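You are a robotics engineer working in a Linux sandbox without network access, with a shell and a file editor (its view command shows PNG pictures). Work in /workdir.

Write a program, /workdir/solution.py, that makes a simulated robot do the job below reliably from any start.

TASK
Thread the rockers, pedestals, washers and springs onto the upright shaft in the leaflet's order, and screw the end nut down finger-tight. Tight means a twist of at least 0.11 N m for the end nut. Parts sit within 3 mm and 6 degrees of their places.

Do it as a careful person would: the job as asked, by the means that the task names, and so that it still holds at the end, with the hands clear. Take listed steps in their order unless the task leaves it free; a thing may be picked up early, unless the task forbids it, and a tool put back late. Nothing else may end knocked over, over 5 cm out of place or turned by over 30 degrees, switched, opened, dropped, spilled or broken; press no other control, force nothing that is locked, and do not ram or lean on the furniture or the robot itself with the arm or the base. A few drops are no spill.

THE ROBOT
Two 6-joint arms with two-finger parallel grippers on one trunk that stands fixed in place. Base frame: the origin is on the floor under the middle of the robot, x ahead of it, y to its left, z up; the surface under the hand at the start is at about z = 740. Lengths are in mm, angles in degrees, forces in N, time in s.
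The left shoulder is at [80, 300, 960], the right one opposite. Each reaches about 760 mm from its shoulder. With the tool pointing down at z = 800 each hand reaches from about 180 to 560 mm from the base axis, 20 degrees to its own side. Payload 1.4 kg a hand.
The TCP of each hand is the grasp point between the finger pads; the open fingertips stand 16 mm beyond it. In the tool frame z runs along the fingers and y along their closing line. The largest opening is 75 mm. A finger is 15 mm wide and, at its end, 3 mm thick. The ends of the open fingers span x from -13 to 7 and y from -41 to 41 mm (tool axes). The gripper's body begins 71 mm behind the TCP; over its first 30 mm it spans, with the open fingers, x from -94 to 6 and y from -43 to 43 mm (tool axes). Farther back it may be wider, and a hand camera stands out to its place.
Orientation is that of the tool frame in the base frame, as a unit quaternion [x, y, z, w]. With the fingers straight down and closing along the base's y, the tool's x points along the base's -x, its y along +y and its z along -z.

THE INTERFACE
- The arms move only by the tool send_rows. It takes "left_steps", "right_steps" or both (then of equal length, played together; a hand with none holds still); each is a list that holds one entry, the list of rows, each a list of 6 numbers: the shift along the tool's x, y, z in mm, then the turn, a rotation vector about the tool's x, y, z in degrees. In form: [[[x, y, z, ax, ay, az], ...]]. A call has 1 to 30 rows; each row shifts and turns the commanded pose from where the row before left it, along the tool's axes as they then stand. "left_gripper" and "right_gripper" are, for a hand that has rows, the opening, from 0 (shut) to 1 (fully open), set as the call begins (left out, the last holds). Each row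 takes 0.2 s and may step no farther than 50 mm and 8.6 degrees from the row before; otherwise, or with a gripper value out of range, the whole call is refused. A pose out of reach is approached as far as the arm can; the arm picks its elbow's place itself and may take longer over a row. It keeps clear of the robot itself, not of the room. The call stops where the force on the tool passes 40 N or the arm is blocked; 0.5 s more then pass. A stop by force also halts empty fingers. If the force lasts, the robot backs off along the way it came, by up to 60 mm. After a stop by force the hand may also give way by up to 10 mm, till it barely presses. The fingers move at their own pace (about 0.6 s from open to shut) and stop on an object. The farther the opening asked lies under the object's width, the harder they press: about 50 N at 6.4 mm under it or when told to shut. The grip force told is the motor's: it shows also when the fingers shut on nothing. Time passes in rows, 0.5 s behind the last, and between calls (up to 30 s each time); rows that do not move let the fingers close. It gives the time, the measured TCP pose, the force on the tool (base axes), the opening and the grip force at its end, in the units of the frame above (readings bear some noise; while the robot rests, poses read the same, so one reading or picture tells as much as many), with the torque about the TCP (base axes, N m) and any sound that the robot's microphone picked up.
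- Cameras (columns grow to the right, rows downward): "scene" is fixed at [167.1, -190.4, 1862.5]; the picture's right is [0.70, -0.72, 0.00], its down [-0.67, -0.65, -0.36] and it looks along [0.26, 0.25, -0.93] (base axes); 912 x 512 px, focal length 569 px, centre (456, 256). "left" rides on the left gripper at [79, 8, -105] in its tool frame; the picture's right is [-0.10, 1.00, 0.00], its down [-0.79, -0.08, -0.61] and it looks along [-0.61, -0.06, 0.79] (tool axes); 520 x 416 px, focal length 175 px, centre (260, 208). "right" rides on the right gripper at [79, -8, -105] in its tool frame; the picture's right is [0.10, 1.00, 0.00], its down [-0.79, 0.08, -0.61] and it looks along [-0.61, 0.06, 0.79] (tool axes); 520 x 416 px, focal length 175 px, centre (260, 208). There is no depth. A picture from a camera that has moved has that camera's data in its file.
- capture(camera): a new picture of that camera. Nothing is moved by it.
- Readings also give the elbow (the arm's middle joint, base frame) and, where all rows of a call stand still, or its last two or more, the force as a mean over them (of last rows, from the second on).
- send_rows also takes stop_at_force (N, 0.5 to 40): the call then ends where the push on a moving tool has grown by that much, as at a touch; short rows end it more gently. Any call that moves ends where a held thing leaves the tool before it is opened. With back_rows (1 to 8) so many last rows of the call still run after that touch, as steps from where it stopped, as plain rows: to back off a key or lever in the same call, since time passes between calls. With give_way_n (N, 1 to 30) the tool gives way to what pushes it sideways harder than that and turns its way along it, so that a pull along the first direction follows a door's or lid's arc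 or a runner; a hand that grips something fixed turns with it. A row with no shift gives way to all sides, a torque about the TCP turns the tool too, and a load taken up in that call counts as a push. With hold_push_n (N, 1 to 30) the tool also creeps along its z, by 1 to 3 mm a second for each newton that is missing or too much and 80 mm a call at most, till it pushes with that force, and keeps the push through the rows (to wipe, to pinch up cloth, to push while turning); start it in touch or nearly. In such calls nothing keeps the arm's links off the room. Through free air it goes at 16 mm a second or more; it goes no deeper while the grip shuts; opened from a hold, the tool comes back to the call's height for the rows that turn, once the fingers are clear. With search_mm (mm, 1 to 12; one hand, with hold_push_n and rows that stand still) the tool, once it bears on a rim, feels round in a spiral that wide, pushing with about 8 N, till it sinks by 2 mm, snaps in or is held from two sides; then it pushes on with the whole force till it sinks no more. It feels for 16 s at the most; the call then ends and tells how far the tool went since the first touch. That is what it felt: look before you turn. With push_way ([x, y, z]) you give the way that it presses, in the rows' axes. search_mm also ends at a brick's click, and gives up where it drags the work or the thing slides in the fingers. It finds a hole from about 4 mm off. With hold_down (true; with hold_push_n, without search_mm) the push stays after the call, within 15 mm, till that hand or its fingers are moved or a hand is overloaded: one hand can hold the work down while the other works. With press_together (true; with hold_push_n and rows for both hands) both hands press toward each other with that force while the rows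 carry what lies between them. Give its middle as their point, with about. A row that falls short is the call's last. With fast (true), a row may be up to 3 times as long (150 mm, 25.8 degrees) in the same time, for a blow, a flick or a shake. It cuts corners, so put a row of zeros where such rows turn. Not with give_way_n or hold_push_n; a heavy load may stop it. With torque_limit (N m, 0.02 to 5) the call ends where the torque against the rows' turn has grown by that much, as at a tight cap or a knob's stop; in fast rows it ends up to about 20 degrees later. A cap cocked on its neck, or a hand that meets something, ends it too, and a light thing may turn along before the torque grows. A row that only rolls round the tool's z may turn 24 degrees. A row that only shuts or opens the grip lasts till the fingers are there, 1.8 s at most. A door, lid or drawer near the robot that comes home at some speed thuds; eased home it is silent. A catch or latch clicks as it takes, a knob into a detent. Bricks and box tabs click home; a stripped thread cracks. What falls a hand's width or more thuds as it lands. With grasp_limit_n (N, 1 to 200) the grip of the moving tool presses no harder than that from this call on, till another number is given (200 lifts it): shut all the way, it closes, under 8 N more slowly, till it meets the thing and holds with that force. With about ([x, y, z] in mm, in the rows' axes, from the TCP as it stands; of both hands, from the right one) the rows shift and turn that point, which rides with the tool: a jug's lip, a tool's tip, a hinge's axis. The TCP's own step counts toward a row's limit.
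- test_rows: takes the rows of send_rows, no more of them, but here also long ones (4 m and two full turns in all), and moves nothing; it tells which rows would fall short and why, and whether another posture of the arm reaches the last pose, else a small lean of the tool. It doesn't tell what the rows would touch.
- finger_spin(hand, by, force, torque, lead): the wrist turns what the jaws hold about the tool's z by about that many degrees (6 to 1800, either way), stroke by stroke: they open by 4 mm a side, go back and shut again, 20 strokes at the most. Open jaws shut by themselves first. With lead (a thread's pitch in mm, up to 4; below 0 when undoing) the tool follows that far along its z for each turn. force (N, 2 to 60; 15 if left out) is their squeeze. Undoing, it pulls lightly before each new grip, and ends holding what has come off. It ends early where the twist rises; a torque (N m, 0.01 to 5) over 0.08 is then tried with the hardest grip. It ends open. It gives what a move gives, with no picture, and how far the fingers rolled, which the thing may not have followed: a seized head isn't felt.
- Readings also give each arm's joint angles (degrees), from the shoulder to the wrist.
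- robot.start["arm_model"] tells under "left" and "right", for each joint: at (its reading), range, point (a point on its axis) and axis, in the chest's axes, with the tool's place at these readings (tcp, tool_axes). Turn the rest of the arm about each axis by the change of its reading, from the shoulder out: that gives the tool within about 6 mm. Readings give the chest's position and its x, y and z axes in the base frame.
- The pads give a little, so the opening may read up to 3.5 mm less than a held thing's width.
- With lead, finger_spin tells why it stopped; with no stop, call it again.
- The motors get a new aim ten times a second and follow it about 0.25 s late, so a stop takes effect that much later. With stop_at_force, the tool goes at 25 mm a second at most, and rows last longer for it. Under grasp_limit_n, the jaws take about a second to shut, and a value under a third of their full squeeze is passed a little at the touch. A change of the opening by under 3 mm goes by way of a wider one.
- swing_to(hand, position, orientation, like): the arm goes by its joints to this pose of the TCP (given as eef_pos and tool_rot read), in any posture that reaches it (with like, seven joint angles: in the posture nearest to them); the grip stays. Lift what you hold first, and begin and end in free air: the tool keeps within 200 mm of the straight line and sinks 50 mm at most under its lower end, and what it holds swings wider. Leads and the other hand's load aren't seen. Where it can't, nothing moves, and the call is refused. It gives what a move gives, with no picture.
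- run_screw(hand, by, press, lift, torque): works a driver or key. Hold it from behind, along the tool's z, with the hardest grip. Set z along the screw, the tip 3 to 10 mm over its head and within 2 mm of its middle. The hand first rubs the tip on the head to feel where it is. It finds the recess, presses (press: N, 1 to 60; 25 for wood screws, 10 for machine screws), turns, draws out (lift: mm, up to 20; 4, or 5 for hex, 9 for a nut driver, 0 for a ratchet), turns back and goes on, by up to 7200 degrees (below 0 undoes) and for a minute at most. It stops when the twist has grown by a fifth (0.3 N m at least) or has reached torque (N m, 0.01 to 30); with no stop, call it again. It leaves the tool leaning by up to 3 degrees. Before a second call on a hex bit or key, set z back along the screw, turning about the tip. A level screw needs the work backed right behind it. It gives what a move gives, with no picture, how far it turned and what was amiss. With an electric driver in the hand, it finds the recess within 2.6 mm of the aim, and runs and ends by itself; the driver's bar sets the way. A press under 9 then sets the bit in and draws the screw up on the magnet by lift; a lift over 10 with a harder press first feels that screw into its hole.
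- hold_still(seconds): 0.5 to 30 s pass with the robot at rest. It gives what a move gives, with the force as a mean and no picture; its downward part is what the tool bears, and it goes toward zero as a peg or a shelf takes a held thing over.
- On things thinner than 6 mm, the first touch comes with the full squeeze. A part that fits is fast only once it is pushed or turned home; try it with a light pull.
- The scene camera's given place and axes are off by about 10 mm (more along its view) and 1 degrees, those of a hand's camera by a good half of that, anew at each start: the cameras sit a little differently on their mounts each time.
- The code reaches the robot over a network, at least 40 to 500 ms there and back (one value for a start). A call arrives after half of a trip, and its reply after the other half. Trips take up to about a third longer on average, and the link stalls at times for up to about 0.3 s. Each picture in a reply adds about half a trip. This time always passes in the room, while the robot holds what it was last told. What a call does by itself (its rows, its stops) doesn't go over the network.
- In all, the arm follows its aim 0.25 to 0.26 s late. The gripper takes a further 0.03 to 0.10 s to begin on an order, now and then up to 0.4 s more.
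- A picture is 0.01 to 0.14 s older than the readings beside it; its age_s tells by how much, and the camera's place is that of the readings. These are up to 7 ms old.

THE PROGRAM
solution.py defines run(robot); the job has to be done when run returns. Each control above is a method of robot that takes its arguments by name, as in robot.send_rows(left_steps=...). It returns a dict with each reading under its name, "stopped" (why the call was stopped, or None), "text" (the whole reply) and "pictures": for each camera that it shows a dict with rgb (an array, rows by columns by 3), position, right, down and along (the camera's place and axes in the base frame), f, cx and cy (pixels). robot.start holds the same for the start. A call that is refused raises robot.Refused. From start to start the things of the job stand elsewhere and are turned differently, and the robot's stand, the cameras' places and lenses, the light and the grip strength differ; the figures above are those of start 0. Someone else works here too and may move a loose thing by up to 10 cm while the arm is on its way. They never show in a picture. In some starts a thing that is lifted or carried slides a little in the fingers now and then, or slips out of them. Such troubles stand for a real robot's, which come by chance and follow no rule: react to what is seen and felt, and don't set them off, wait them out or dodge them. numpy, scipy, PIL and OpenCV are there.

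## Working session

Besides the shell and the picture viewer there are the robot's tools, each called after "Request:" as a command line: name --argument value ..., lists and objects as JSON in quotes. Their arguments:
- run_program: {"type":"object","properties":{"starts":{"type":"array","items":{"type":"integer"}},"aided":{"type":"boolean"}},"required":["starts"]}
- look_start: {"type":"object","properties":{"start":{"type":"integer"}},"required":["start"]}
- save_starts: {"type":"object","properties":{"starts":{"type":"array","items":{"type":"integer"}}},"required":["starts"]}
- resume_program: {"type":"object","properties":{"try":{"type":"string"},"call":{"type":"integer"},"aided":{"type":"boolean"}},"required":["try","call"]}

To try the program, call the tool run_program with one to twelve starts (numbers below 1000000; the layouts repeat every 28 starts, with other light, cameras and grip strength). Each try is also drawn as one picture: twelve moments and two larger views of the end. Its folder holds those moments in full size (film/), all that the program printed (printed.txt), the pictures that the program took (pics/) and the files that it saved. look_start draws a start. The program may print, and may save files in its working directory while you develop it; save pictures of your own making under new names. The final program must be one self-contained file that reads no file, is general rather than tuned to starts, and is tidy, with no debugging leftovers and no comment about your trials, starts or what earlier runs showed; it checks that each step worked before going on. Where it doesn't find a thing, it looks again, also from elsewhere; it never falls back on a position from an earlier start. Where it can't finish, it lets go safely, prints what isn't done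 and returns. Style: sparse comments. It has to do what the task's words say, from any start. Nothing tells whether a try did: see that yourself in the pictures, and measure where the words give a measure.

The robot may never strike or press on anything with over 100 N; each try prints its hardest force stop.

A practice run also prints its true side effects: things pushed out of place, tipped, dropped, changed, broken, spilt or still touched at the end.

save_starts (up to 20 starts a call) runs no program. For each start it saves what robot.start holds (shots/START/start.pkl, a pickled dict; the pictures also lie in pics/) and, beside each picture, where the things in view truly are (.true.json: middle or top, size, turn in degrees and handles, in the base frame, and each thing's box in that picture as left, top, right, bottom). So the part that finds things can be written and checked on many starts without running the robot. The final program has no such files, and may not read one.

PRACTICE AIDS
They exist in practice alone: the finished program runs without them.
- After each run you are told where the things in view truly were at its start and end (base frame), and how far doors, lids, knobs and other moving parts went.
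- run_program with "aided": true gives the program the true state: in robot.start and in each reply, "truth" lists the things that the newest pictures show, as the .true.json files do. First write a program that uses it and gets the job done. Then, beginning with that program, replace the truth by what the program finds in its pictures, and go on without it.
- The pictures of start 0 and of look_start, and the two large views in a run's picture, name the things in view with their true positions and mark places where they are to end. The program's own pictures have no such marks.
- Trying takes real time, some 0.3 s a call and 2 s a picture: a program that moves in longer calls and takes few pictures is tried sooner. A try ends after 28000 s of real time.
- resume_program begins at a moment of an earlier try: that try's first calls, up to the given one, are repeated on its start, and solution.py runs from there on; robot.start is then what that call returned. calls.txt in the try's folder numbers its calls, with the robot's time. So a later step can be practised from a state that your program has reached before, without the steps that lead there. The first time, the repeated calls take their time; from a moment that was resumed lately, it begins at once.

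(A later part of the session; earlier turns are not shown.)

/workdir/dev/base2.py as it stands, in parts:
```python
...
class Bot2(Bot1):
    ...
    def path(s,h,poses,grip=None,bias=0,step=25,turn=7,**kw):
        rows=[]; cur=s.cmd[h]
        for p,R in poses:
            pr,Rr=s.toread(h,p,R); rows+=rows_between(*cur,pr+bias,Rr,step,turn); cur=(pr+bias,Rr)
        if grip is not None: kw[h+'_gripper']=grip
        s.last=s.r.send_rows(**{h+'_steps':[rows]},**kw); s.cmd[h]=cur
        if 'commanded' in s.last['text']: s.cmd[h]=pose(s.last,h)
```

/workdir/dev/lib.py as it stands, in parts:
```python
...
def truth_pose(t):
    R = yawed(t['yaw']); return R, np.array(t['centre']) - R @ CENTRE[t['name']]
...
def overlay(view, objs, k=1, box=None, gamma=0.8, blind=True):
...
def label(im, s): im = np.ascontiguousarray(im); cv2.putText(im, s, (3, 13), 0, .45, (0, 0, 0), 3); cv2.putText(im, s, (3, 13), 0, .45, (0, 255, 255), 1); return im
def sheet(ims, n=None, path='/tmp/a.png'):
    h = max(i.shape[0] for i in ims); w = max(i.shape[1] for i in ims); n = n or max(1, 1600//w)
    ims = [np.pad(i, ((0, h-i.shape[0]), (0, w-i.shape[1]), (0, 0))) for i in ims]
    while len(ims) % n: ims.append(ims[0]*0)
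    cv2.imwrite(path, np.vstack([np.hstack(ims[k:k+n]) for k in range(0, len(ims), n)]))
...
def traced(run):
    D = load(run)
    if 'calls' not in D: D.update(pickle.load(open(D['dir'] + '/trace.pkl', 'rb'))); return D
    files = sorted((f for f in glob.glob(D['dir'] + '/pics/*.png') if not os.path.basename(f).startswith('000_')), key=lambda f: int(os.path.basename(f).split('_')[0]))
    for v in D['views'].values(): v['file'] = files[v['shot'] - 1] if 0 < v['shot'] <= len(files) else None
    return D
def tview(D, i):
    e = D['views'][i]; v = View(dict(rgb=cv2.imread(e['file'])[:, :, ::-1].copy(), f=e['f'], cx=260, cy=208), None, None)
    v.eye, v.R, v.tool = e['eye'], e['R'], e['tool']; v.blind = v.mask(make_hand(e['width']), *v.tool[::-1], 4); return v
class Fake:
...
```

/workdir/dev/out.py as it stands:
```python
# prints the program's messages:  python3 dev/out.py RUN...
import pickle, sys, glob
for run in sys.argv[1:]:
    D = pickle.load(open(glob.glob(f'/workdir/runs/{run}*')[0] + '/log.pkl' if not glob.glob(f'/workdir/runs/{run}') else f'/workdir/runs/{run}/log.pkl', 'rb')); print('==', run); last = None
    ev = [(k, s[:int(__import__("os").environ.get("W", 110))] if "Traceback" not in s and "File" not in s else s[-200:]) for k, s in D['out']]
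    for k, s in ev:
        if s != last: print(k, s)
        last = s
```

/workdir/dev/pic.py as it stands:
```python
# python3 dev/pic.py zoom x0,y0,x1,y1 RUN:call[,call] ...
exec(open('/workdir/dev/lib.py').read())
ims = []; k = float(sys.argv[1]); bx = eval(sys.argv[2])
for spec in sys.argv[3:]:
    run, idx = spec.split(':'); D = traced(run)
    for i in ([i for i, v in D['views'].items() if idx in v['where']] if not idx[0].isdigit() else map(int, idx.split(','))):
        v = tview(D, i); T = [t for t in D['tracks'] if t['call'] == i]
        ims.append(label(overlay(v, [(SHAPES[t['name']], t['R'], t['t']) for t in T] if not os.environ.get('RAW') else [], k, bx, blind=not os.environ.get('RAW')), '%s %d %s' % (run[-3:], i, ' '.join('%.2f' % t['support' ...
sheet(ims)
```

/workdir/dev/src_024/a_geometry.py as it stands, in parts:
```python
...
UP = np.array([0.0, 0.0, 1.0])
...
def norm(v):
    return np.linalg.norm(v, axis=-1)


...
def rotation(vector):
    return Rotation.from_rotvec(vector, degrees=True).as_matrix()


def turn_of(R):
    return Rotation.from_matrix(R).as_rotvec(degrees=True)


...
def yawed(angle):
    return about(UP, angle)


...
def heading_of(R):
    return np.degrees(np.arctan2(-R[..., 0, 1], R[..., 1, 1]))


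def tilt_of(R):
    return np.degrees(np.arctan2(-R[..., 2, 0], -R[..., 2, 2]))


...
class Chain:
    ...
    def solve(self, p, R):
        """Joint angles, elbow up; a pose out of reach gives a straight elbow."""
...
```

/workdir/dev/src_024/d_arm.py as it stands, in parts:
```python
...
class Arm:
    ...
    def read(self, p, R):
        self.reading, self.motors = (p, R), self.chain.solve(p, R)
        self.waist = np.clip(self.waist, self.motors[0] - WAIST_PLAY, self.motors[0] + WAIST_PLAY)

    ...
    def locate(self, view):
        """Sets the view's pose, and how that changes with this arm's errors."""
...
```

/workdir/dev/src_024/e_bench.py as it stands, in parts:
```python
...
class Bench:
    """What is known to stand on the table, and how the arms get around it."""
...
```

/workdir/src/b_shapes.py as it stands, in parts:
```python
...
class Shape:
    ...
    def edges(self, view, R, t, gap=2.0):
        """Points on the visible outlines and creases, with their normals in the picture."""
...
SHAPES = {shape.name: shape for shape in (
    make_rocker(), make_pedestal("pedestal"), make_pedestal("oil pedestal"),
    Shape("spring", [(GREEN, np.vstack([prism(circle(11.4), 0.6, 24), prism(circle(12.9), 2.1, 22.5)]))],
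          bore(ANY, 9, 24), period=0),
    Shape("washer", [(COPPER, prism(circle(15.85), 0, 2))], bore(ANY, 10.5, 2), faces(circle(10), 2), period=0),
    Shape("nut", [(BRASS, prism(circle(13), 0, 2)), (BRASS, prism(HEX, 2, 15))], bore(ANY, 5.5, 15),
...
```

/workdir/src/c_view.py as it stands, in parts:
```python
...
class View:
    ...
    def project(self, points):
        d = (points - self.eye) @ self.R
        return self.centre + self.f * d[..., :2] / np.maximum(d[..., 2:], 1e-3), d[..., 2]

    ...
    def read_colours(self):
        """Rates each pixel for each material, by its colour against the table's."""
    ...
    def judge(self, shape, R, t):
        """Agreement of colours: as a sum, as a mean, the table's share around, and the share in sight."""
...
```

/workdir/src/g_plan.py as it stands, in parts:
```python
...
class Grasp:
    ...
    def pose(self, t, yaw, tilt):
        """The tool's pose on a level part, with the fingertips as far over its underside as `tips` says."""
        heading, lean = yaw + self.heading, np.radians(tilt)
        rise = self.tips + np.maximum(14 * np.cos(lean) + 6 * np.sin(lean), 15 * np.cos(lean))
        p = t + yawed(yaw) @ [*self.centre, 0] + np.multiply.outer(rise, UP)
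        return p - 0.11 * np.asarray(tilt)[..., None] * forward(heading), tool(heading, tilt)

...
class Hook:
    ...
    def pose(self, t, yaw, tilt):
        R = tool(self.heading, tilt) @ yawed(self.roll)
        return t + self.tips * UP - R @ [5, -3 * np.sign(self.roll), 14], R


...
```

```bash
cd /workdir; export OMP_NUM_THREADS=1; python3 dev/out.py 025_start3 | grep -v "feel\|press\|stroke\|nut s\|low\|seat\|engage" | awk '($1>=50 && $1<=100)||($1>=170&&$1<=182)||($1>=350&&$1<=410)||($1>=745&&$1<=800)'; python3 - <<'E'
exec(open('/workdir/dev/lib.py').read())
D=traced('025_start3')
for nm in ('end nut','oil-feed pedestal'):
  last=None
  for i,(n,kw,r) in enumerate(D['log'],1):
    for x in r.get('truth') or []:
        if x['name']==nm:
            s=(np.round(np.array(x['centre'])/4).tolist(),x['tilt']>5)
            if s!=last and x['centre'][2]<770: print(nm,i,truth_pose(x)[1],x['yaw'],x['tilt'])
            last=s
E
```

```text
51 missing []
51 drag exhaust rocker [714.3 150.  740. ] left -40 50.0 27 2.5
54   hover s0.65 [-0.6  0.1 -1.6]
64   confirm rocker s0.74 [671.  189.2 739.9]
64 drag exhaust rocker [671.  189.2 740. ] left -60 50.0 28 2.5
66   hover s0.61 [-0.4  0.2 -0.6]
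75   confirm rocker s0.68 [614.7 220.8 739.4]
75 drag nut [705.6 -19.3 740. ] right 40 56.0 21 2.5
78   hover s0.74 [ 0.5 -0.4 -0.5]
90 restage nut [673.  -72.3 740. ] right -60 44.0 -12 2.5
96 trouble: the nut is not where it was
96 direct inlet rocker [492.6 264.  740. ] left 10 52.0 -5 2.5
99   hover s0.65 [-0.4  0.3 -0.5]
170 direct exhaust rocker [508.1 413.  740. ] left 0 52.0 -4 2.5
173   hover s0.69 [-0.9  0.2  0.5]
178 trouble: the exhaust rocker has left the fingers
350   inlet rocker s0.66 b0.65 [0.1 0.7 0.9] [ 0.1  0.2 -0.9] 1.6 was 0.4
354   inlet rocker s0.61 b0.67 [0.3 1.3 1.6] [-0.1 -0.1  0.3] -1.8 was 1.6
355 drag oil pedestal [ 728.  -174.3  740. ] right -10 50.0 26 2.5
358   hover s0.78 [ 0.1  0.3 -0.3]
367   confirm oil pedestal s0.81 [ 671.9 -187.1  739.9]
367 restage oil pedestal [ 671.9 -187.1  740. ] right 180 40.0 -12 2.5
369   hover s0.80 [-0.  -0.4 -0.4]
375   load [78.9 79.5]
380 direct oil pedestal [ 440.1 -199.9  740. ] left 90 52.0 -1 2.5
388   confirm pedestal s0.76 [ 440.2 -199.8  739.8]
388 trouble: the oil pedestal is not where it was
388 direct oil pedestal [ 440.2 -199.8  740. ] left 90 52.0 -9 2.5
396   confirm pedestal s0.76 [ 440.3 -199.8  739.7]
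396 trouble: the oil pedestal is not where it was
396 restage oil pedestal [ 440.3 -199.8  740. ] right 90 0.0 -2 2.5
398   hover s0.86 [-0.2  0.3 -0.2]
404   load [75.5 73.9]
409 direct oil pedestal [ 439.8 -200.4  740. ] left 90 52.0 -1 2.5
750   washer s0.92 b0.58 [ 0.3  0.6 -0.1] [ 0.1 -0.2  0.4] 80.1 was 80.1
751 restage nut [672.8 -72.2 740. ] right 60 48.0 -21 2.5
755 trouble: the nut is not where it was
758 trouble: the nut can't be reached
758 restage nut [672.  -72.8 740. ] right 0 48.0 -10 2.5
761   hover s0.66 [-0.8  0.2  1. ]
770   load [78.9 74.9]
775 direct nut [480.7 -80.6 740. ] left -60 52.0 -1 2.5
778   hover s0.82 [-0.8 -2.   1.9]
785   load [76.9 76.4]
785   seen s0.60 [0.  0.9]
789   flange 1.8 z1020.6
792   load [80.4 75.1]
792   seen s0.64 [1.8 1.1]
end nut 18 [706.  -19.  739.5] 173.0 0
end nut 92 [673.  -72.  739.5] 173.0 0
oil-feed pedestal 1 [ 727.8 -174.5  740. ] -176.0 0
oil-feed pedestal 362 [ 673.  -186.5  740. ] 179.0 0
oil-feed pedestal 376 [ 437.  -200.5  753. ] 180.0 1
oil-feed pedestal 377 [ 440.  -199.5  740. ] 180.0 0
oil-feed pedestal 405 [ 441.4 -198.6  755. ] -165.0 0
oil-feed pedestal 406 [ 439.4 -200.6  741. ] -165.0 0
```

```bash
cd /workdir; export OMP_NUM_THREADS=1; python3 - <<'E'
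exec(open('/workdir/dev/lib.py').read())
D=traced('025_start3')
for i,v in D['views'].items():
    if 84<=i<=96 or 380<i<390 or 750<i<760: print(i,v['where'][-40:],[(t['name'],round(t['support'],2),t['n'],t['where']) for t in D['tracks'] if t['call']==i and t['where']!='learn'][:3])
E
rm -f /tmp/a.png; python3 dev/pic.py 1 0,0,520,416 025_start3:93,384,753
```

```text
88 gather>handle>drag>seek>look_at [('fixture', np.float32(0.87), 375, 'detect'), ('pedestal', np.float32(0.23), 232, 'detect'), ('oil pedestal', np.float32(0.22), 256, 'detect')]
90 gather>handle>drag>seek>confirm>look_at [('fallen nut', np.float32(0.74), 56, 'likeliest'), ('fallen nut', np.float32(0.67), 60, 'likeliest'), ('fallen nut', np.float32(0.57), 61, 'likeliest')]
92 gather>handle>pick>hover [('nut', np.float32(0.24), 128, 'hover')]
94 gather>handle>pick>hover>seek>look_at [('fixture', np.float32(0.85), 316, 'detect'), ('pedestal', np.float32(0.79), 348, 'detect'), ('rocker', np.float32(0.71), 279, 'detect')]
96 r>handle>pick>hover>seek>confirm>look_at [('fallen nut', np.float32(0.67), 58, 'likeliest'), ('fallen nut', np.float32(0.52), 62, 'likeliest'), ('fallen nut', np.float32(0.65), 59, 'likeliest')]
383 fit>fetch>handle>pick>hover [('oil pedestal', np.float32(0.36), 252, 'hover')]
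386 fit>fetch>handle>pick>hover>seek>look_at [('rack', np.float32(0.69), 340, 'detect'), ('pedestal', np.float32(0.69), 323, 'detect'), ('oil pedestal', np.float32(0.23), 341, 'detect')]
388 h>handle>pick>hover>seek>confirm>look_at [('pedestal', np.float32(0.76), 334, 'likeliest'), ('pedestal', np.float32(0.32), 345, 'likeliest'), ('pedestal', np.float32(0.3), 358, 'likeliest')]
753 fit>fetch>handle>pick>hover [('nut', np.float32(0.24), 116, 'hover')]
755 fit>fetch>handle>pick>hover>seek>look_at [('rack', np.float32(0.57), 645, 'detect'), ('fixture', np.float32(0.52), 195, 'detect'), ('fallen nut', np.float32(0.61), 38, 'detect')]
758 fit>fetch>handle>seek>look_at [('fallen nut', np.float32(0.54), 53, 'detect'), ('fallen nut', np.float32(0.58), 59, 'likeliest'), ('fallen nut', np.float32(0.52), 64, 'likeliest')]Traceback (most recent call last):
  File "/workdir/dev/pic.py", line 7, in <module>
    v = tview(D, i); T = [t for t in D['tracks'] if t['call'] == i]
  File "<string>", line 61, in tview
KeyError: 93
```

```bash
cd /workdir; export OMP_NUM_THREADS=1; python3 dev/pic.py 1 0,0,520,416 025_start3:92,383,753,90,96,755
```

```text
(no output)
```

View /tmp/a.png

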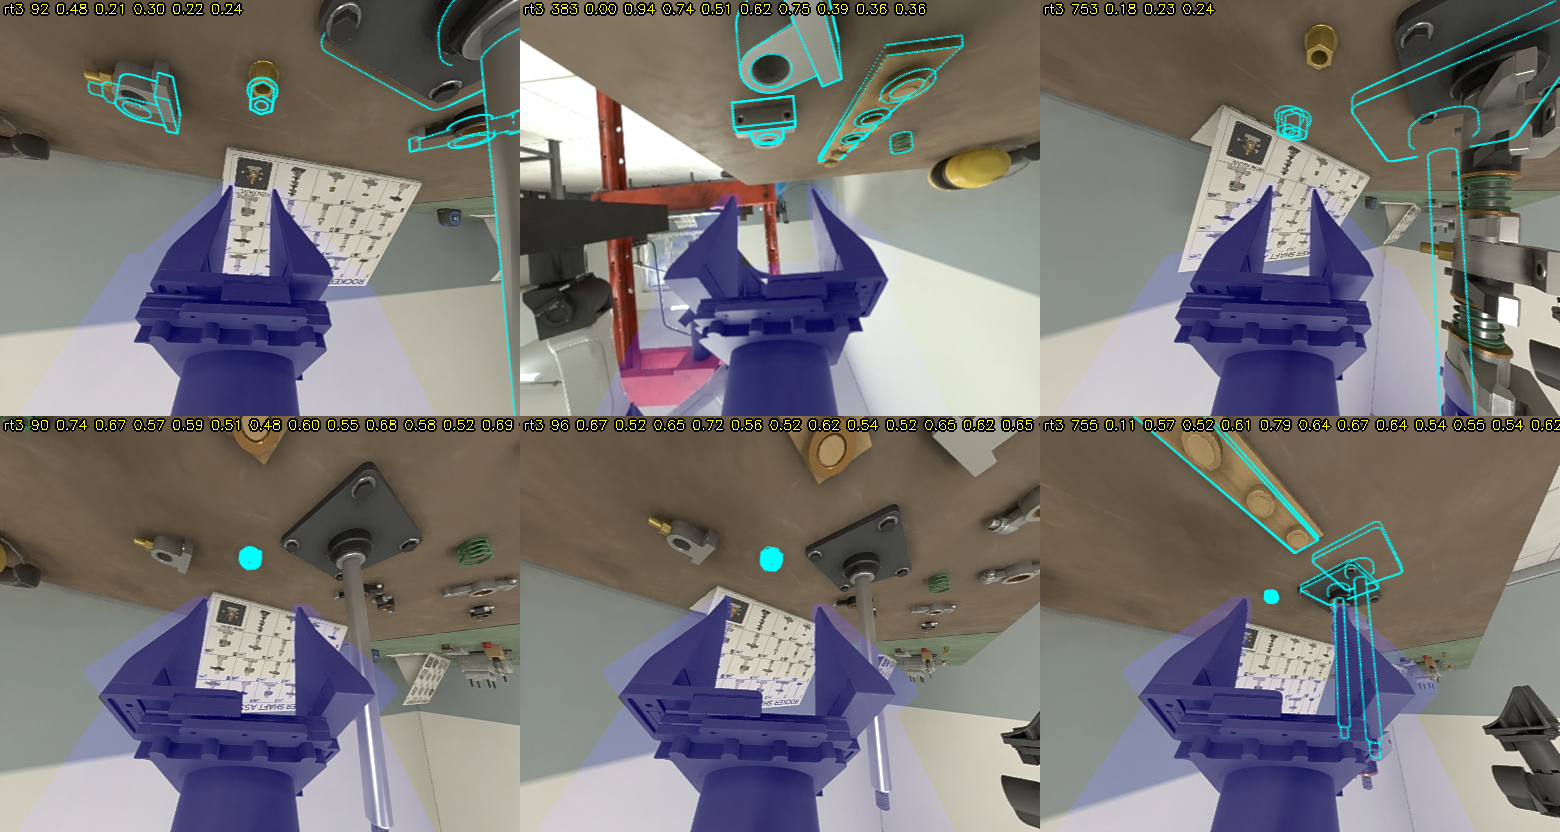

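```bash
cd /workdir; export OMP_NUM_THREADS=1; python3 - <<'E'
exec(open('/workdir/dev/lib.py').read())
D=traced('025_start3')
b=Bench(Fake(D['start'])); ch=b.arms[1].chain
for i in (88,89,90,91,92,93,94,752,753,754,755,756,757,758,759,760,761):
    n,kw,r=D['log'][i-1]; c=D['calls'].get(i)
    if c and c['arm']=='right': print(i,n,r['clock'],'pose',c['pose'][0],'h%.0f t%.0f'%(heading_of(c['pose'][1]),tilt_of(c['pose'][1])),'lag',c['lag'],c['lagR'],'F',r['right_contact_force'],'J',r['right_joint angles'],'q',c['q'])
    elif i in D['views']: V=D['views'][i]; p=r['pictures'][V['arm']]; print(i,V['arm'],'age',p.get('age_s'),'j',V['joints'],'tool',V['tool'][0])
print(D['log'][751][2]['text'][:900])
print(ch.range)
E
```

```text
88 right age 0.054 j [ 17.6  35.   79.5  32.4  83.2 -12.4] tool [ 544.9 -133.5  907.3]
89 send_rows 193.9 pose [ 593.3 -109.3  867.3] h30 t36 lag [-0.5  1.3 -1.1] [-0.  -0.2 -0.2] F [-3.4, -1.3, 0.6] J [18.7, 50.3, 0.0, 62.5, 33.8, 83.9, -11.2] q [18.4 50.3 62.6 31.7 83.1 -9.4]
90 right age 0.054 j [ 18.6  50.3  62.4  33.8  84.  -11.2] tool [ 593.7 -109.2  867.3]
91 send_rows 197.3 pose [672.3 -77.2 840.9] h18 t45 lag [-3.3  2.  -6. ] [-0.2  0.5  0. ] F [9.6, 3.8, 0.6] J [20.6, 72.2, 0.0, 30.6, 34.5, 92.7, 0.2] q [20.3 72.4 30.7 32.4 91.9  2. ]
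92 right age 0.052 j [20.7 72.5 29.9 34.7 92.8  0.2] tool [672.9 -75.  842.5]
93 send_rows 199.6 pose [ 567.4 -163.4  906.9] h45 t36 lag [-1.2 -3.   4.4] [-0.  -0.1  0.1] F [-3.6, 0.2, -1.6] J [11.5, 41.0, 0.0, 69.0, 40.9, 71.9, -29.9] q [ 11.5  41.   69.3  38.6  71.  -28.2]
94 right age 0.037 j [ 11.6  41.   69.1  41.   72.  -30.1] tool [ 566.6 -164.1  906.3]
752 send_rows 1138.7 pose [662.4 -76.2 822. ] h48 t45 lag [ 6.5  1.6 12.3] [ 0.6 -3.3 -0.4] F [-6.8, -2.9, 1.4] J [15.9, 79.1, 0.0, 20.7, 41.8, 67.6, -24.0] q [ 16.   80.2  18.5  41.2  66.8 -22.2]
753 right age 0.057 j [ 15.9  79.5  19.5  42.1  67.8 -23.9] tool [664.8 -78.4 824.3]
754 send_rows 1141.3 pose [ 564.7 -162.   898.7] h45 t35 lag [ 1.3 -4.3 12.3] [-0.1 -1.5 -0.3] F [4.1, 1.0, -2.8] J [11.5, 42.2, 0.0, 68.6, 41.4, 71.4, -29.9] q [ 11.6  42.2  68.4  39.6  70.5 -28.2]
755 right age 0.045 j [ 11.6  42.2  69.   41.4  71.4 -29.9] tool [ 563.  -163.   895.7]
756 send_rows 1146.2 pose [ 336.2 -395.3  928.9] h-19 t10 lag [-5.9 -3.9  1.1] [-0.5 -0.1 -0.4] F [4.2, 0.0, 1.1] J [-18.1, 7.6, 0.0, 107.3, 57.5, 90.7, -0.3] q [-18.1   7.6 107.1  55.6  89.8   1.5]
758 left age 0.051 j [15.6 53.1 46.4 41.9 89.9  2.6] tool [636.  139.6 915.6]
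760 send_rows 1159.0 pose [671.6 -75.7 839.1] h28 t48 lag [-3.7 -1.  -4.6] [-0.1 -0.1  0.4] F [-7.3, -2.4, -0.4] J [19.1, 67.0, 0.0, 43.4, 23.8, 84.1, -7.7] q [18.9 67.2 43.1 22.2 83.3 -5.9]
761 right age 0.034 j [19.  67.1 43.3 23.8 84.2 -7.7] tool [671.8 -75.4 839.2]
clock: 1138.7
left_eef_pos: [335.6, 404.7, 929.6]
left_tool_rot: [-0.185, 0.977, 0.013, 0.103]
left_contact_force: [0.8, -0.1, -0.3]
left_wrist_torque: [0.0, -0.02, -0.06]
left_gripper_width: 74.9
left_gripper_force: 0.1
left_joint angles: [-21.3, 4.6, 0.0, 110.4, 53.1, 89.3, 0.2]
left_elbow: [98.7, 313.1, 1224.4]
right_eef_pos: [667.5, -78.0, 818.8]
right_tool_rot: [-0.376, 0.849, 0.16, 0.334]
right_contact_force: [-6.8, -2.9, 1.4]
right_wrist_torque: [0.01, 0.08, 0.03]
right_gripper_width: 32.9
right_gripper_force: 0.1
right_joint angles: [15.9, 79.1, 0.0, 20.7, 41.8, 67.6, -24.0]
right_elbow: [328.5, -220.6, 1009.6]
right joints allow a turn about the tool's z of: [0.0, -90.0]
chest position: [-0.1, -0.1, 960.0]
chest axes: [[1.0, 0.0, 0.0], [0.0, 1.0, 0.0], [0.0, 0.0, 1.0]]
[[-148.  173.]
 [ -88.  118.]
 [   2.  175.]
 [ -88.   88.]
 [   2.  178.]
 [-118.  118.]]
```

```bash
cd /workdir; export OMP_NUM_THREADS=1; cat > /tmp/m.py <<'E'
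exec(open('/workdir/dev/lib.py').read())
rows=[]
for run in sys.argv[1:]:
    run=os.path.basename(run); D=traced(run); b=Bench(Fake(D['start'])); arms={a.name:a for a in b.arms}
    for i,V in D['views'].items():
        if i<2 or D['log'][i-2][0]!='send_rows' or D['calls'][i-1]['arm']!=V['arm']: continue
        h=V['arm']; r=D['log'][i-2][2]; ch=arms[h].chain
        q0=ch.solve(np.array(r[h+'_eef_pos']),Rotation.from_quat(r[h+'_tool_rot']).as_matrix()); dq=np.abs(V['joints']-q0)[1:].max()
        tr=[t for t in D['tracks'] if t['call']==i and t['where']=='learn' and t['n']>20]
        if not tr or 'Survey' in V['where']: continue
        # joint speed of the last rows
        kw=D['log'][i-2][1]; R_=np.array(kw[h+'_steps'][0]); p,R=ch.pose(q0); qs=[q0]
        for row in R_[::-1][:4]:
            R=R@rotation(row[3:]).T; p=p-R@row[:3]; qs.append(ch.solve(p,R))
        sp=np.abs(np.diff(qs,axis=0)).max()
        rows.append((dq,sp,np.median([t['support'] for t in tr]),np.median([norm(t['t']-t['t0']) for t in tr]),run,i,V['where'].split('>')[-1]))
A_=np.array([r[:4] for r in rows])
for k,edges in((0,(0,.1,.2,.3,.4,.6,.8,1.2,9)),(1,(0,4,6,8,10,12,15,20,99))):
  for lo,hi in zip(edges,edges[1:]):
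    m=(A_[:,k]>=lo)&(A_[:,k]<hi)
    if m.any(): print('dq sp'.split()[k],lo,hi,m.sum(),'support %.2f  low %d  shift med %.1f p90 %.1f'%(np.median(A_[m,2]),(A_[m,2]<.4).sum(),np.median(A_[m,3]),np.percentile(A_[m,3],90)))
for r in sorted(rows,key=lambda r:r[2])[:14]: print('dq %.2f sp %.1f s %.2f sh %.1f'%r[:4],*r[4:])
E
python3 /tmp/m.py runs/02[1-5]*
```

```text
dq 0 0.1 71 support 0.79  low 0  shift med 1.2 p90 2.5
dq 0.1 0.2 238 support 0.79  low 0  shift med 1.6 p90 3.2
dq 0.2 0.3 180 support 0.77  low 0  shift med 1.7 p90 3.4
dq 0.3 0.4 103 support 0.78  low 2  shift med 1.7 p90 3.0
dq 0.4 0.6 99 support 0.73  low 2  shift med 1.7 p90 3.1
dq 0.6 0.8 28 support 0.80  low 1  shift med 1.5 p90 2.7
dq 0.8 1.2 15 support 0.76  low 1  shift med 1.2 p90 4.5
dq 1.2 9 3 support 0.71  low 0  shift med 2.4 p90 5.8
sp 0 4 73 support 0.75  low 0  shift med 1.6 p90 3.1
sp 4 6 174 support 0.77  low 1  shift med 1.8 p90 3.6
sp 6 8 289 support 0.78  low 2  shift med 1.6 p90 3.0
sp 8 10 126 support 0.79  low 1  shift med 1.4 p90 2.9
sp 10 12 53 support 0.79  low 1  shift med 1.5 p90 3.0
sp 12 15 18 support 0.79  low 1  shift med 1.8 p90 3.7
sp 15 20 4 support 0.76  low 0  shift med 2.3 p90 2.5
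dq 0.37 sp 7.3 s 0.03 sh 0.7 025_start26 402 hover
dq 0.43 sp 12.2 s 0.11 sh 2.5 025_start3 755 look_at
dq 0.81 sp 8.8 s 0.21 sh 4.7 025_start3 753 hover
dq 0.44 sp 7.9 s 0.25 sh 2.7 021_start3 467 aim
dq 0.64 sp 10.1 s 0.26 sh 2.7 025_start3 92 hover
dq 0.36 sp 4.8 s 0.39 sh 1.9 021_start3 280 hover
dq 0.23 sp 8.2 s 0.42 sh 1.4 022_start27 337 aim
dq 0.49 sp 12.4 s 0.44 sh 6.3 021_start3 49 calibrate
dq 0.97 sp 12.2 s 0.48 sh 6.5 025_start3 49 calibrate
dq 0.33 sp 1.7 s 0.50 sh 4.2 025_start26 740 aim
dq 0.18 sp 6.0 s 0.51 sh 4.0 021_start3 308 hover
dq 0.27 sp 6.0 s 0.52 sh 3.0 021_start3 316 hover
dq 0.30 sp 4.3 s 0.53 sh 2.5 021_start21 537 aim
dq 0.27 sp 3.6 s 0.54 sh 3.0 025_start26 732 aim
```

```bash
cd /workdir; export OMP_NUM_THREADS=1; rm -f /tmp/a.png; cat > /tmp/v.py <<'E'
exec(open('/workdir/dev/lib.py').read())
ims=[]
for run,i in (('025_start3',94),('025_start3',755),('025_start26',402),('025_start3',49),('025_start3',758),('025_start3',761)):
    D=traced(run); v=tview(D,i); V=D['views'][i]
    ims.append(label(overlay(v,[(SHAPES[n],R,t) for n,R,t,k in V['things']],1,None,blind=False),'%s %d'%(run,i)))
    print(run,i,V['arm'],V['errors'])
    if i in (755,): print(D['views'][753]['errors'],D['views'][max(j for j,x in D['views'].items() if j<753 and x['arm']=='right')]['errors'])
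sheet(ims,3)
E
python3 /tmp/v.py
```

```text
025_start3 94 right [-0.1 -0.1  0.2 -2.3 -0.9  1.7 -8.6 -3.2  0.1  0.3  5.9 -4.9 -0.   0.4 -0.1 -0.3]
025_start3 755 right [-0.  -0.  -0.2 -1.9 -0.9  1.8 -9.2 -4.1 -1.   0.   6.  -4.7 -0.   0.4 -0.1 -0.4]
[-0.  -0.  -0.2 -1.9 -0.9  1.8 -9.2 -4.1 -1.   0.   6.  -4.7 -0.   0.4 -0.1 -0.4] [-0.  -0.  -0.2 -1.9 -0.9  1.8 -9.2 -4.1 -1.   0.   6.  -4.7 -0.   0.4 -0.1 -0.4]
025_start26 402 right [ 0.2  0.1 -0.1 -0.4  0.8  0.8 -1.7 -0.  -0.  -7.8  6.2  2.  -0.6  0.5 -0.1 -0.2]
025_start3 49 right [-0.1 -0.2 -0.1 -1.9 -0.9  1.9 -8.8 -4.  -1.8  0.4  6.1 -4.5  0.   0.4 -0.1 -0.1]
025_start3 758 left [  0.   -0.3   0.3   1.7   0.1  -2.1   8.3  -1.3  -1.3  11.5   4.6 -13.   -0.7  -0.4  -0.   -0.3]
025_start3 761 right [-0.  -0.  -0.2 -1.9 -0.9  1.8 -9.2 -4.1 -1.   0.1  6.  -4.7 -0.   0.4 -0.1 -0.4]
```

View /tmp/a.png

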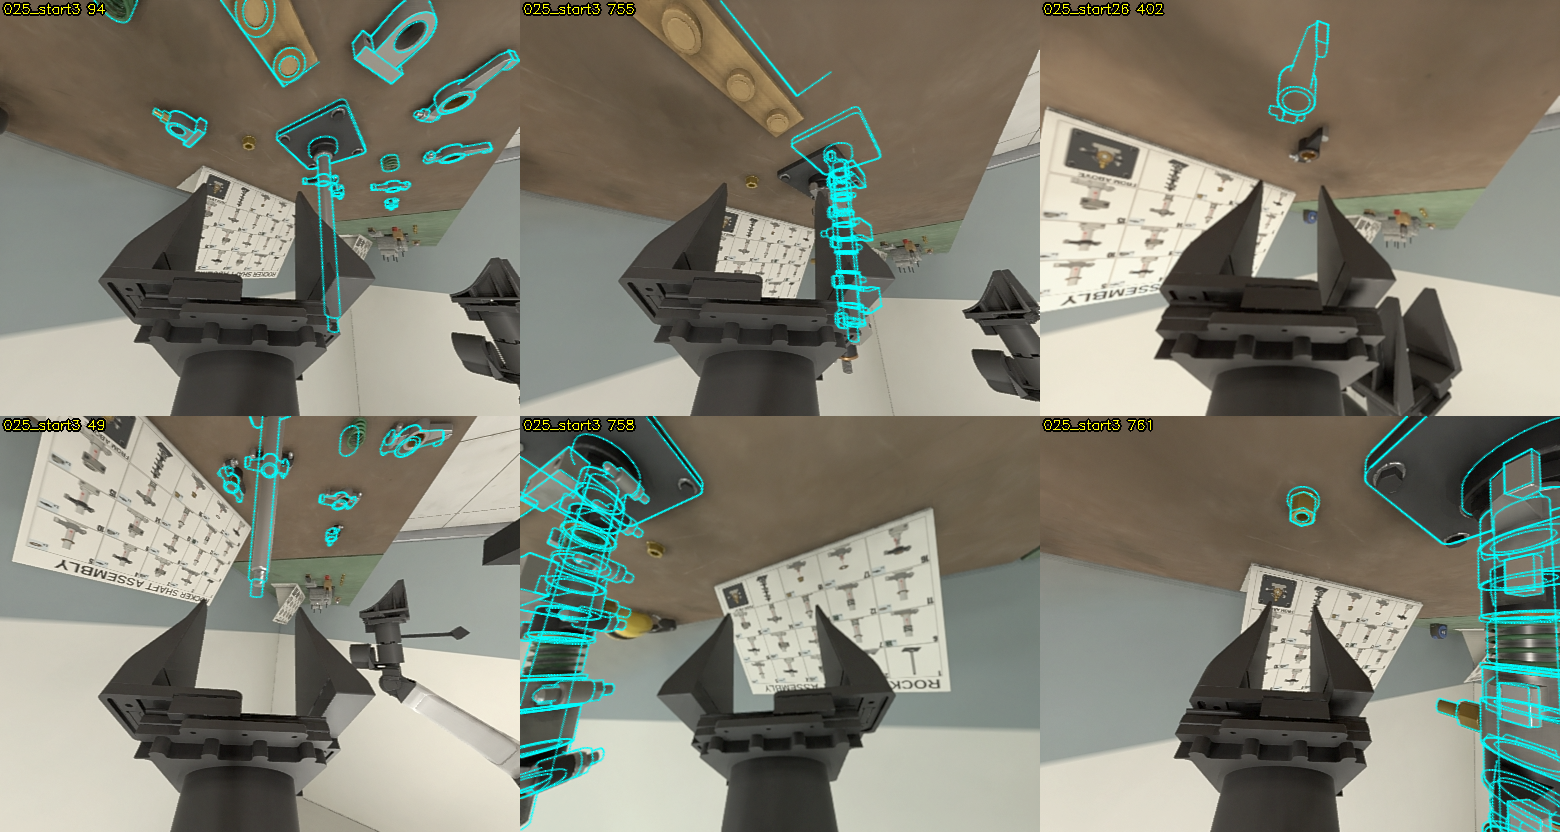

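```bash
cd /workdir; export OMP_NUM_THREADS=1; cat dev/truecam.py | head -30; cat > /tmp/v.py <<'E'
exec(open('/workdir/dev/lib.py').read())
D=traced('025_start3')
for i in (92,94,753,755,761):
    r=D['log'][i-1][2]; p=r['pictures']['right']; print(i,{k:(np.round(v,3).tolist() if not isinstance(v,str) else v) for k,v in p.items()})
    print([ (t['name'],t.get('box')) for t in r['truth']][:4], D['views'][i]['file'])
print(r['text'])
E
python3 /tmp/v.py; ls runs/025_start3/pics | tail -5
```

```text
# per-view true camera pose (information form) from truth of parts on the table -> RUN/cams.pkl
exec(open('/workdir/dev/lib.py').read())
for run in sys.argv[1:]:
    D = traced(run); out = []
    known = {}
    seq = [D['start']] + [e[2] for e in D['log']]
    for i in sorted(D['views']):
        e = D['views'][i]
        if not e['file'] or i == 0: continue
        v = tview(D, i)
        things = []
        for x in seq[i].get('truth') or []:
            if x['name'] in TNAME and x['centre'][2] < 758 and x['tilt'] == 0:
                R, t = truth_pose(x)
                if abs(t[2] - 740) < 1.5 or x['name'] == 'thrust washer' and abs(t[2] - 756) < .6:
                    if x['name'] != 'thrust washer': t[2] = 740
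                    if x['name'] != 'end nut': things.append(Thing(TNAME[x['name']], R, t))
        eye0, R0 = v.eye.copy(), v.R.copy(); s = np.zeros(6)
        for lee in (10, 5, 2.5):
            S = [(t, v.track(t.name, t.R, t.t, [lee, lee, 2, .7, .7, lee/2])) for t in things if v.shows(t.middle) and norm(t.middle - v.eye) < 520]
            S = [(t, x) for t, x in S if x.support > .5 and len(x.points) > 20]
            if len(S) < 2: break
            for sc in (4, 2, 1):
                H = np.zeros((6, 6)); g = np.zeros(6)
                for t, x in S:
                    Rr = t.R if t.shape.period else yawed(yaw_of(x.R))
                    placed = x.points @ Rr.T + t.t
                    miss = ((x.pixels - v.project(placed)[0]) * x.normals).sum(1); G = v.gradient(placed, x.normals)
                    J = np.c_[-G, -np.radians(np.cross(placed - v.eye, G)), G[:, :2], np.radians(np.cross(placed - t.t, G))[:, 2]]
                    w = x.weights / (1 + np.average(miss**2, weights=x.weights + 1e-9) / sc**2)**2
92 {'position': [554.8, -123.4, 863.4], 'right': [-0.387, 0.917, -0.099], 'down': [0.114, 0.154, 0.982], 'along': [0.915, 0.369, -0.164], 'f': 175.3, 'cx': 260.0, 'cy': 208.0, 'age_s': 0.052}
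[('inlet rocker', None), ('plain pedestal', None), ('exhaust rocker', None), ('thrust washer', None)] /workdir/runs/025_start3/pics/116_right.png
94 {'position': [488.5, -259.7, 947.9], 'right': [-0.774, 0.63, -0.06], 'down': [0.159, 0.286, 0.945], 'along': [0.613, 0.722, -0.321], 'f': 175.3, 'cx': 260.0, 'cy': 208.0, 'age_s': 0.037}
[('inlet rocker', None), ('plain pedestal', None), ('exhaust rocker', None), ('thrust washer', None)] /workdir/runs/025_start3/pics/118_right.png
753 {'position': [588.3, -179.9, 842.2], 'right': [-0.79, 0.612, -0.052], 'down': [0.049, 0.147, 0.988], 'along': [0.612, 0.777, -0.146], 'f': 175.3, 'cx': 260.0, 'cy': 208.0, 'age_s': 0.057}
[('inlet rocker', None), ('plain pedestal', None), ('exhaust rocker', None), ('thrust washer', None)] /workdir/runs/025_start3/pics/808_right.png
755 {'position': [486.9, -259.8, 939.2], 'right': [-0.776, 0.63, -0.035], 'down': [0.186, 0.282, 0.941], 'along': [0.603, 0.724, -0.337], 'f': 175.3, 'cx': 260.0, 'cy': 208.0, 'age_s': 0.045}
[('inlet rocker', None), ('plain pedestal', None), ('exhaust rocker', None), ('thrust washer', None)] /workdir/runs/025_start3/pics/810_right.png
761 {'position': [564.4, -144.4, 851.9], 'right': [-0.535, 0.839, -0.095], 'down': [0.042, 0.139, 0.989], 'along': [0.844, 0.526, -0.11], 'f': 175.3, 'cx': 260.0, 'cy': 208.0, 'age_s': 0.034}
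[('inlet rocker', None), ('plain pedestal', None), ('exhaust rocker', None), ('thrust washer', None)] /workdir/runs/025_start3/pics/817_right.png
taken
929_left.png
958_left.json
958_left.png
985_left.json
985_left.png
```

```bash
cd /workdir; export OMP_NUM_THREADS=1; cat > /tmp/v.py <<'E'
exec(open('/workdir/dev/lib.py').read())
from scipy.optimize import differential_evolution
D=traced('025_start3'); b=Bench(Fake(D['start'])); a=b.arms[1]; ims=[]
for i in (92,753,755):
    V=D['views'][i]; v=tview(D,i); a.error[:]=V['errors']; v.arm=a; v.slack=np.zeros(6); v.read_colours()
    things=[(SHAPES[n],R,t) for n,R,t,k in V['things'] if t[2]<770 and n not in('nut',)]+[(SHAPES['nut'],yawed(173),np.array([673,-72,740.]))]
    def cost(x):
        v.joints=V['joints']+np.r_[0,x[0],x[1],x[2],x[3],0]; a.locate(v)
        return -sum(v.judge(s,R,t)[1]*(v.judge(s,R,t)[3]>.3)*(3 if s.name=='nut' else 1) for s,R,t in things if s.name in('nut','fixture','rack','oil pedestal'))
    g=[(cost([0,0,d,e]),d,e) for d in np.arange(-34,35,1.) for e in (-3,0,3)]; _,d,e=min(g)
    from scipy.optimize import minimize
    r=minimize(cost,[0,0,d,e],method='Powell',options=dict(xtol=.05,maxfev=500)); cost(r.x); print(i,min(g),r.x,r.fun)
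    ims.append(label(overlay(v,things+[(SHAPES[n],R,t) for n,R,t,k in V['things'] if t[2]>770][-2:],1,None,blind=False),str(i)))
sheet(ims,3)
E
rm -f /tmp/a.png; python3 /tmp/v.py
```

```text
92 (np.float64(-2.6493621334082986), np.float64(-2.0), 0) [ 0.1  0.1 -2.  -0.2] -3.112032581082996
753 (np.float64(-2.294061806791411), np.float64(-9.0), -3) [ 0.   0.  -9.  -2.6] -2.532525900456927
755 (np.float64(-2.2346372849979086), np.float64(9.0), 3) [-0.2 -0.1  9.3  1.6] -4.272142396709552
```

View /tmp/a.png

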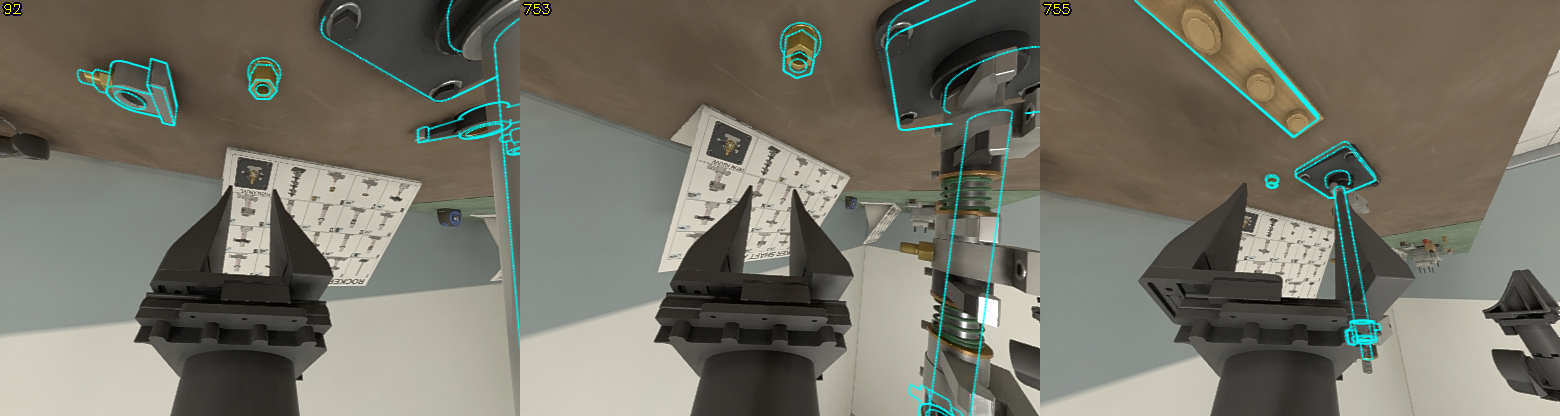

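```bash
cd /workdir; export OMP_NUM_THREADS=1; cat > /tmp/v.py <<'E'
exec(open('/workdir/dev/lib.py').read())
def path(D,i,ch,h):
    n,kw,r=D['log'][i-1]; c=D['calls'][i]
    p=np.array(r[h+'_eef_pos'])+c['lag']; R=rotation(c['lagR'])@Rotation.from_quat(r[h+'_tool_rot']).as_matrix(); qs=[ch.solve(p,R)]
    for row in np.array(kw[h+'_steps'][0])[::-1]:
        R=R@rotation(row[3:]).T; p=p-R@row[:3]; qs.append(ch.solve(p,R))
    return np.array(qs[::-1])
if __name__=='__main__':
  D=traced('025_start3'); b=Bench(Fake(D['start'])); ch=b.arms[1].chain
  for i in (91,752,754,760):
    q=path(D,i,ch,'right'); print(i,len(q)-1,'rows',D['log'][i-1][2]['clock']-[x[2]['clock'] for x in D['log'][:i-1] if 'clock' in x[2]][-1],'end',q[-1]); print(np.diff(q,axis=0)[:,1:4].T); print(D['log'][i-1][2]['right_wrist_torque'])
  rows=[]
  for run in glob.glob('/workdir/runs/02[1-5]*'):
    D=traced(os.path.basename(run)); b=Bench(Fake(D['start'])); arms={a.name:a for a in b.arms}
    for i,c in D['calls'].items():
        if c['where'].endswith('sweep') and D['log'][i-1][0]=='send_rows' and len(D['log'][i-1][1][c['arm']+'_steps'][0])<30:
            q=path(D,i,arms[c['arm']].chain,c['arm']); d=np.diff(np.vstack([q[:1],q,q[-1:]]),axis=0)
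            rows.append((norm(c['lagR']),run[-11:],i,q[-1,2],q[:,2].min(),np.abs(d).max(0)[1:4],np.abs(np.diff(d,axis=0)).max(0)[1:4],c['lag']))
  rows.sort(key=lambda r:-r[0]); print(len(rows),np.percentile([r[0] for r in rows],[50,90,99]))
  for r in rows[:12]: print('%.1f'%r[0],*r[1:3],'elbow %.0f min %.0f'%r[3:5],*r[5:])
  e=np.array([r[3] for r in rows]); print(np.histogram(e,[0,20,25,30,35,40,50,200])[0])
E
python3 /tmp/v.py
```

```text
91 4 rows 3.4000000000000057 end [20.9 71.9 32.3 33.6 93.   0.4]
[[ 6.6  7.1  5.5  2.6]
 [-9.6 -9.9 -7.7 -3.6]
 [ 0.5 -0.1 -0.  -0. ]]
[-0.14, 0.06, 0.05]
752 12 rows 3.5 end [ 16.1  73.7  30.2  34.3  68.3 -23.8]
[[ 3.1  1.1  1.1  1.1  1.2  5.2  7.2  7.2  7.2  7.3  5.4  1.9]
 [ 0.   2.1  2.1  2.2  2.2 -4.4 -7.9 -7.9 -7.9 -7.9 -5.8 -2.1]
 [ 0.3 -0.7 -0.7 -0.7 -0.7 -0.2  0.1  0.1  0.1  0.1  0.   0. ]]
[0.01, 0.08, 0.03]
754 6 rows 2.599999999999909 end [ 11.2  40.4  69.2  41.3  71.7 -30.3]
[[ -5.2 -10.   -8.5  -4.9  -3.4  -1.2]
 [  5.3  14.6  12.    3.6   2.5   0.9]
 [  3.3  -4.1  -2.5   5.3   3.7   1.3]]
[0.05, -0.02, 0.08]
760 16 rows 3.7999999999999545 end [19.1 65.7 47.  21.5 84.  -8. ]
[[ 5.3  4.   4.   3.9  3.9  3.9  3.9  3.8  3.8  3.8  3.8  3.8  3.8  3.8  2.8  1. ]
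 [-5.3 -4.2 -4.1 -4.1 -4.1 -4.  -4.  -4.  -4.  -4.  -3.9 -3.9 -3.9 -3.9 -2.9 -1.1]
 [-2.4 -2.5 -2.5 -2.4 -2.4 -2.4 -2.4 -2.4 -2.4 -2.4 -2.4 -2.4 -2.4 -2.4 -1.7 -0.6]]
[-0.02, -0.01, 0.01]
1357 [0.5 1.  2.2]
28.4 025_start26 129 elbow 89 min 89 [1.1 4.7 6.4] [0.8 3.6 6.4] [  9.3  46.5 109.6]
3.4 /025_start3 752 elbow 30 min 30 [7.3 7.9 0.7] [4.  6.6 1. ] [ 6.5  1.6 12.3]
2.9 /025_start3 326 elbow 71 min 71 [2.5 0.9 2.8] [2.2 1.6 2.8] [ 3.6 -3.6 17.8]
2.8 /021_start3 683 elbow 66 min 45 [3.9 2.9 4.3] [3.  2.9 4.4] [ 4.5  2.5 13.5]
2.7 /022_start5 54 elbow 66 min 56 [4.3 2.6 5.2] [3.4 2.6 5.2] [ 3.8  1.1 12.2]
2.5 /021_start3 250 elbow 65 min 65 [2.3 1.5 2.8] [2.1 1.4 2.8] [ 3.8 -0.4 14.9]
2.5 /021_start3 465 elbow 24 min 14 [3.6 6.4 2.6] [3.6 6.4 2.6] [ 1.9  2.4 13.4]
2.4 /022_start5 265 elbow 71 min 49 [3.6 3.8 5.5] [2.1 5.9 6. ] [ 1.6  0.1 14.1]
2.4 /022_start5 545 elbow 72 min 72 [2.6 0.8 3.9] [1.9 0.4 2.8] [ 4.  -1.4 13.5]
2.4 /021_start3 555 elbow 64 min 50 [4.  2.4 3.4] [3.  2.4 4.2] [ 2.8  0.8 12.8]
2.4 /022_start5 133 elbow 70 min 70 [2.8 0.4 5.3] [1.9 0.5 5.3] [ 0.9  4.1 11.5]
2.4 /022_start5 623 elbow 69 min 69 [3.4 5.4 1.1] [3.3 2.6 1. ] [0.9 6.5 6.4]
[   0    1    3    7    3   54 1289]
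```

```bash
cd /workdir; export OMP_NUM_THREADS=1; rm -f /tmp/a.png; cat > /tmp/v.py <<'E'
exec(open('/workdir/dev/lib.py').read())
D=traced('025_start3'); ims=[]
for i,V in D['views'].items():
    if 380<i<412 and V['where'].endswith('hover'):
        v=tview(D,i); t=[t for t in D['tracks'] if t['call']==i and t['where']=='hover'][0]; sh=SHAPES[t['name']]
        u=v.project(t['t']+11*UP)[0].astype(int); bx=(u[0]-48,u[1]-55,u[0]+48,u[1]+25)
        ims+=[label(overlay(v,[],4,bx,blind=False),'%d %.2f n%d'%(i,t['support'],t['n'])),overlay(v,[(sh,t['R'],t['t'])],4,bx,blind=False)]
        print(i,t['t']-t['t0'],turn_of(t['R']@t['R0'].T))
sheet(ims,4)
E
python3 /tmp/v.py
```

```text
383 [-0.6 -1.3  0.5] [-0.3  0.1 -0.2]
391 [-0.9 -1.5  0.7] [-0.2  0.1 -0.4]
398 [-0.2  0.3 -0.3] [0.1 0.  0.2]
```

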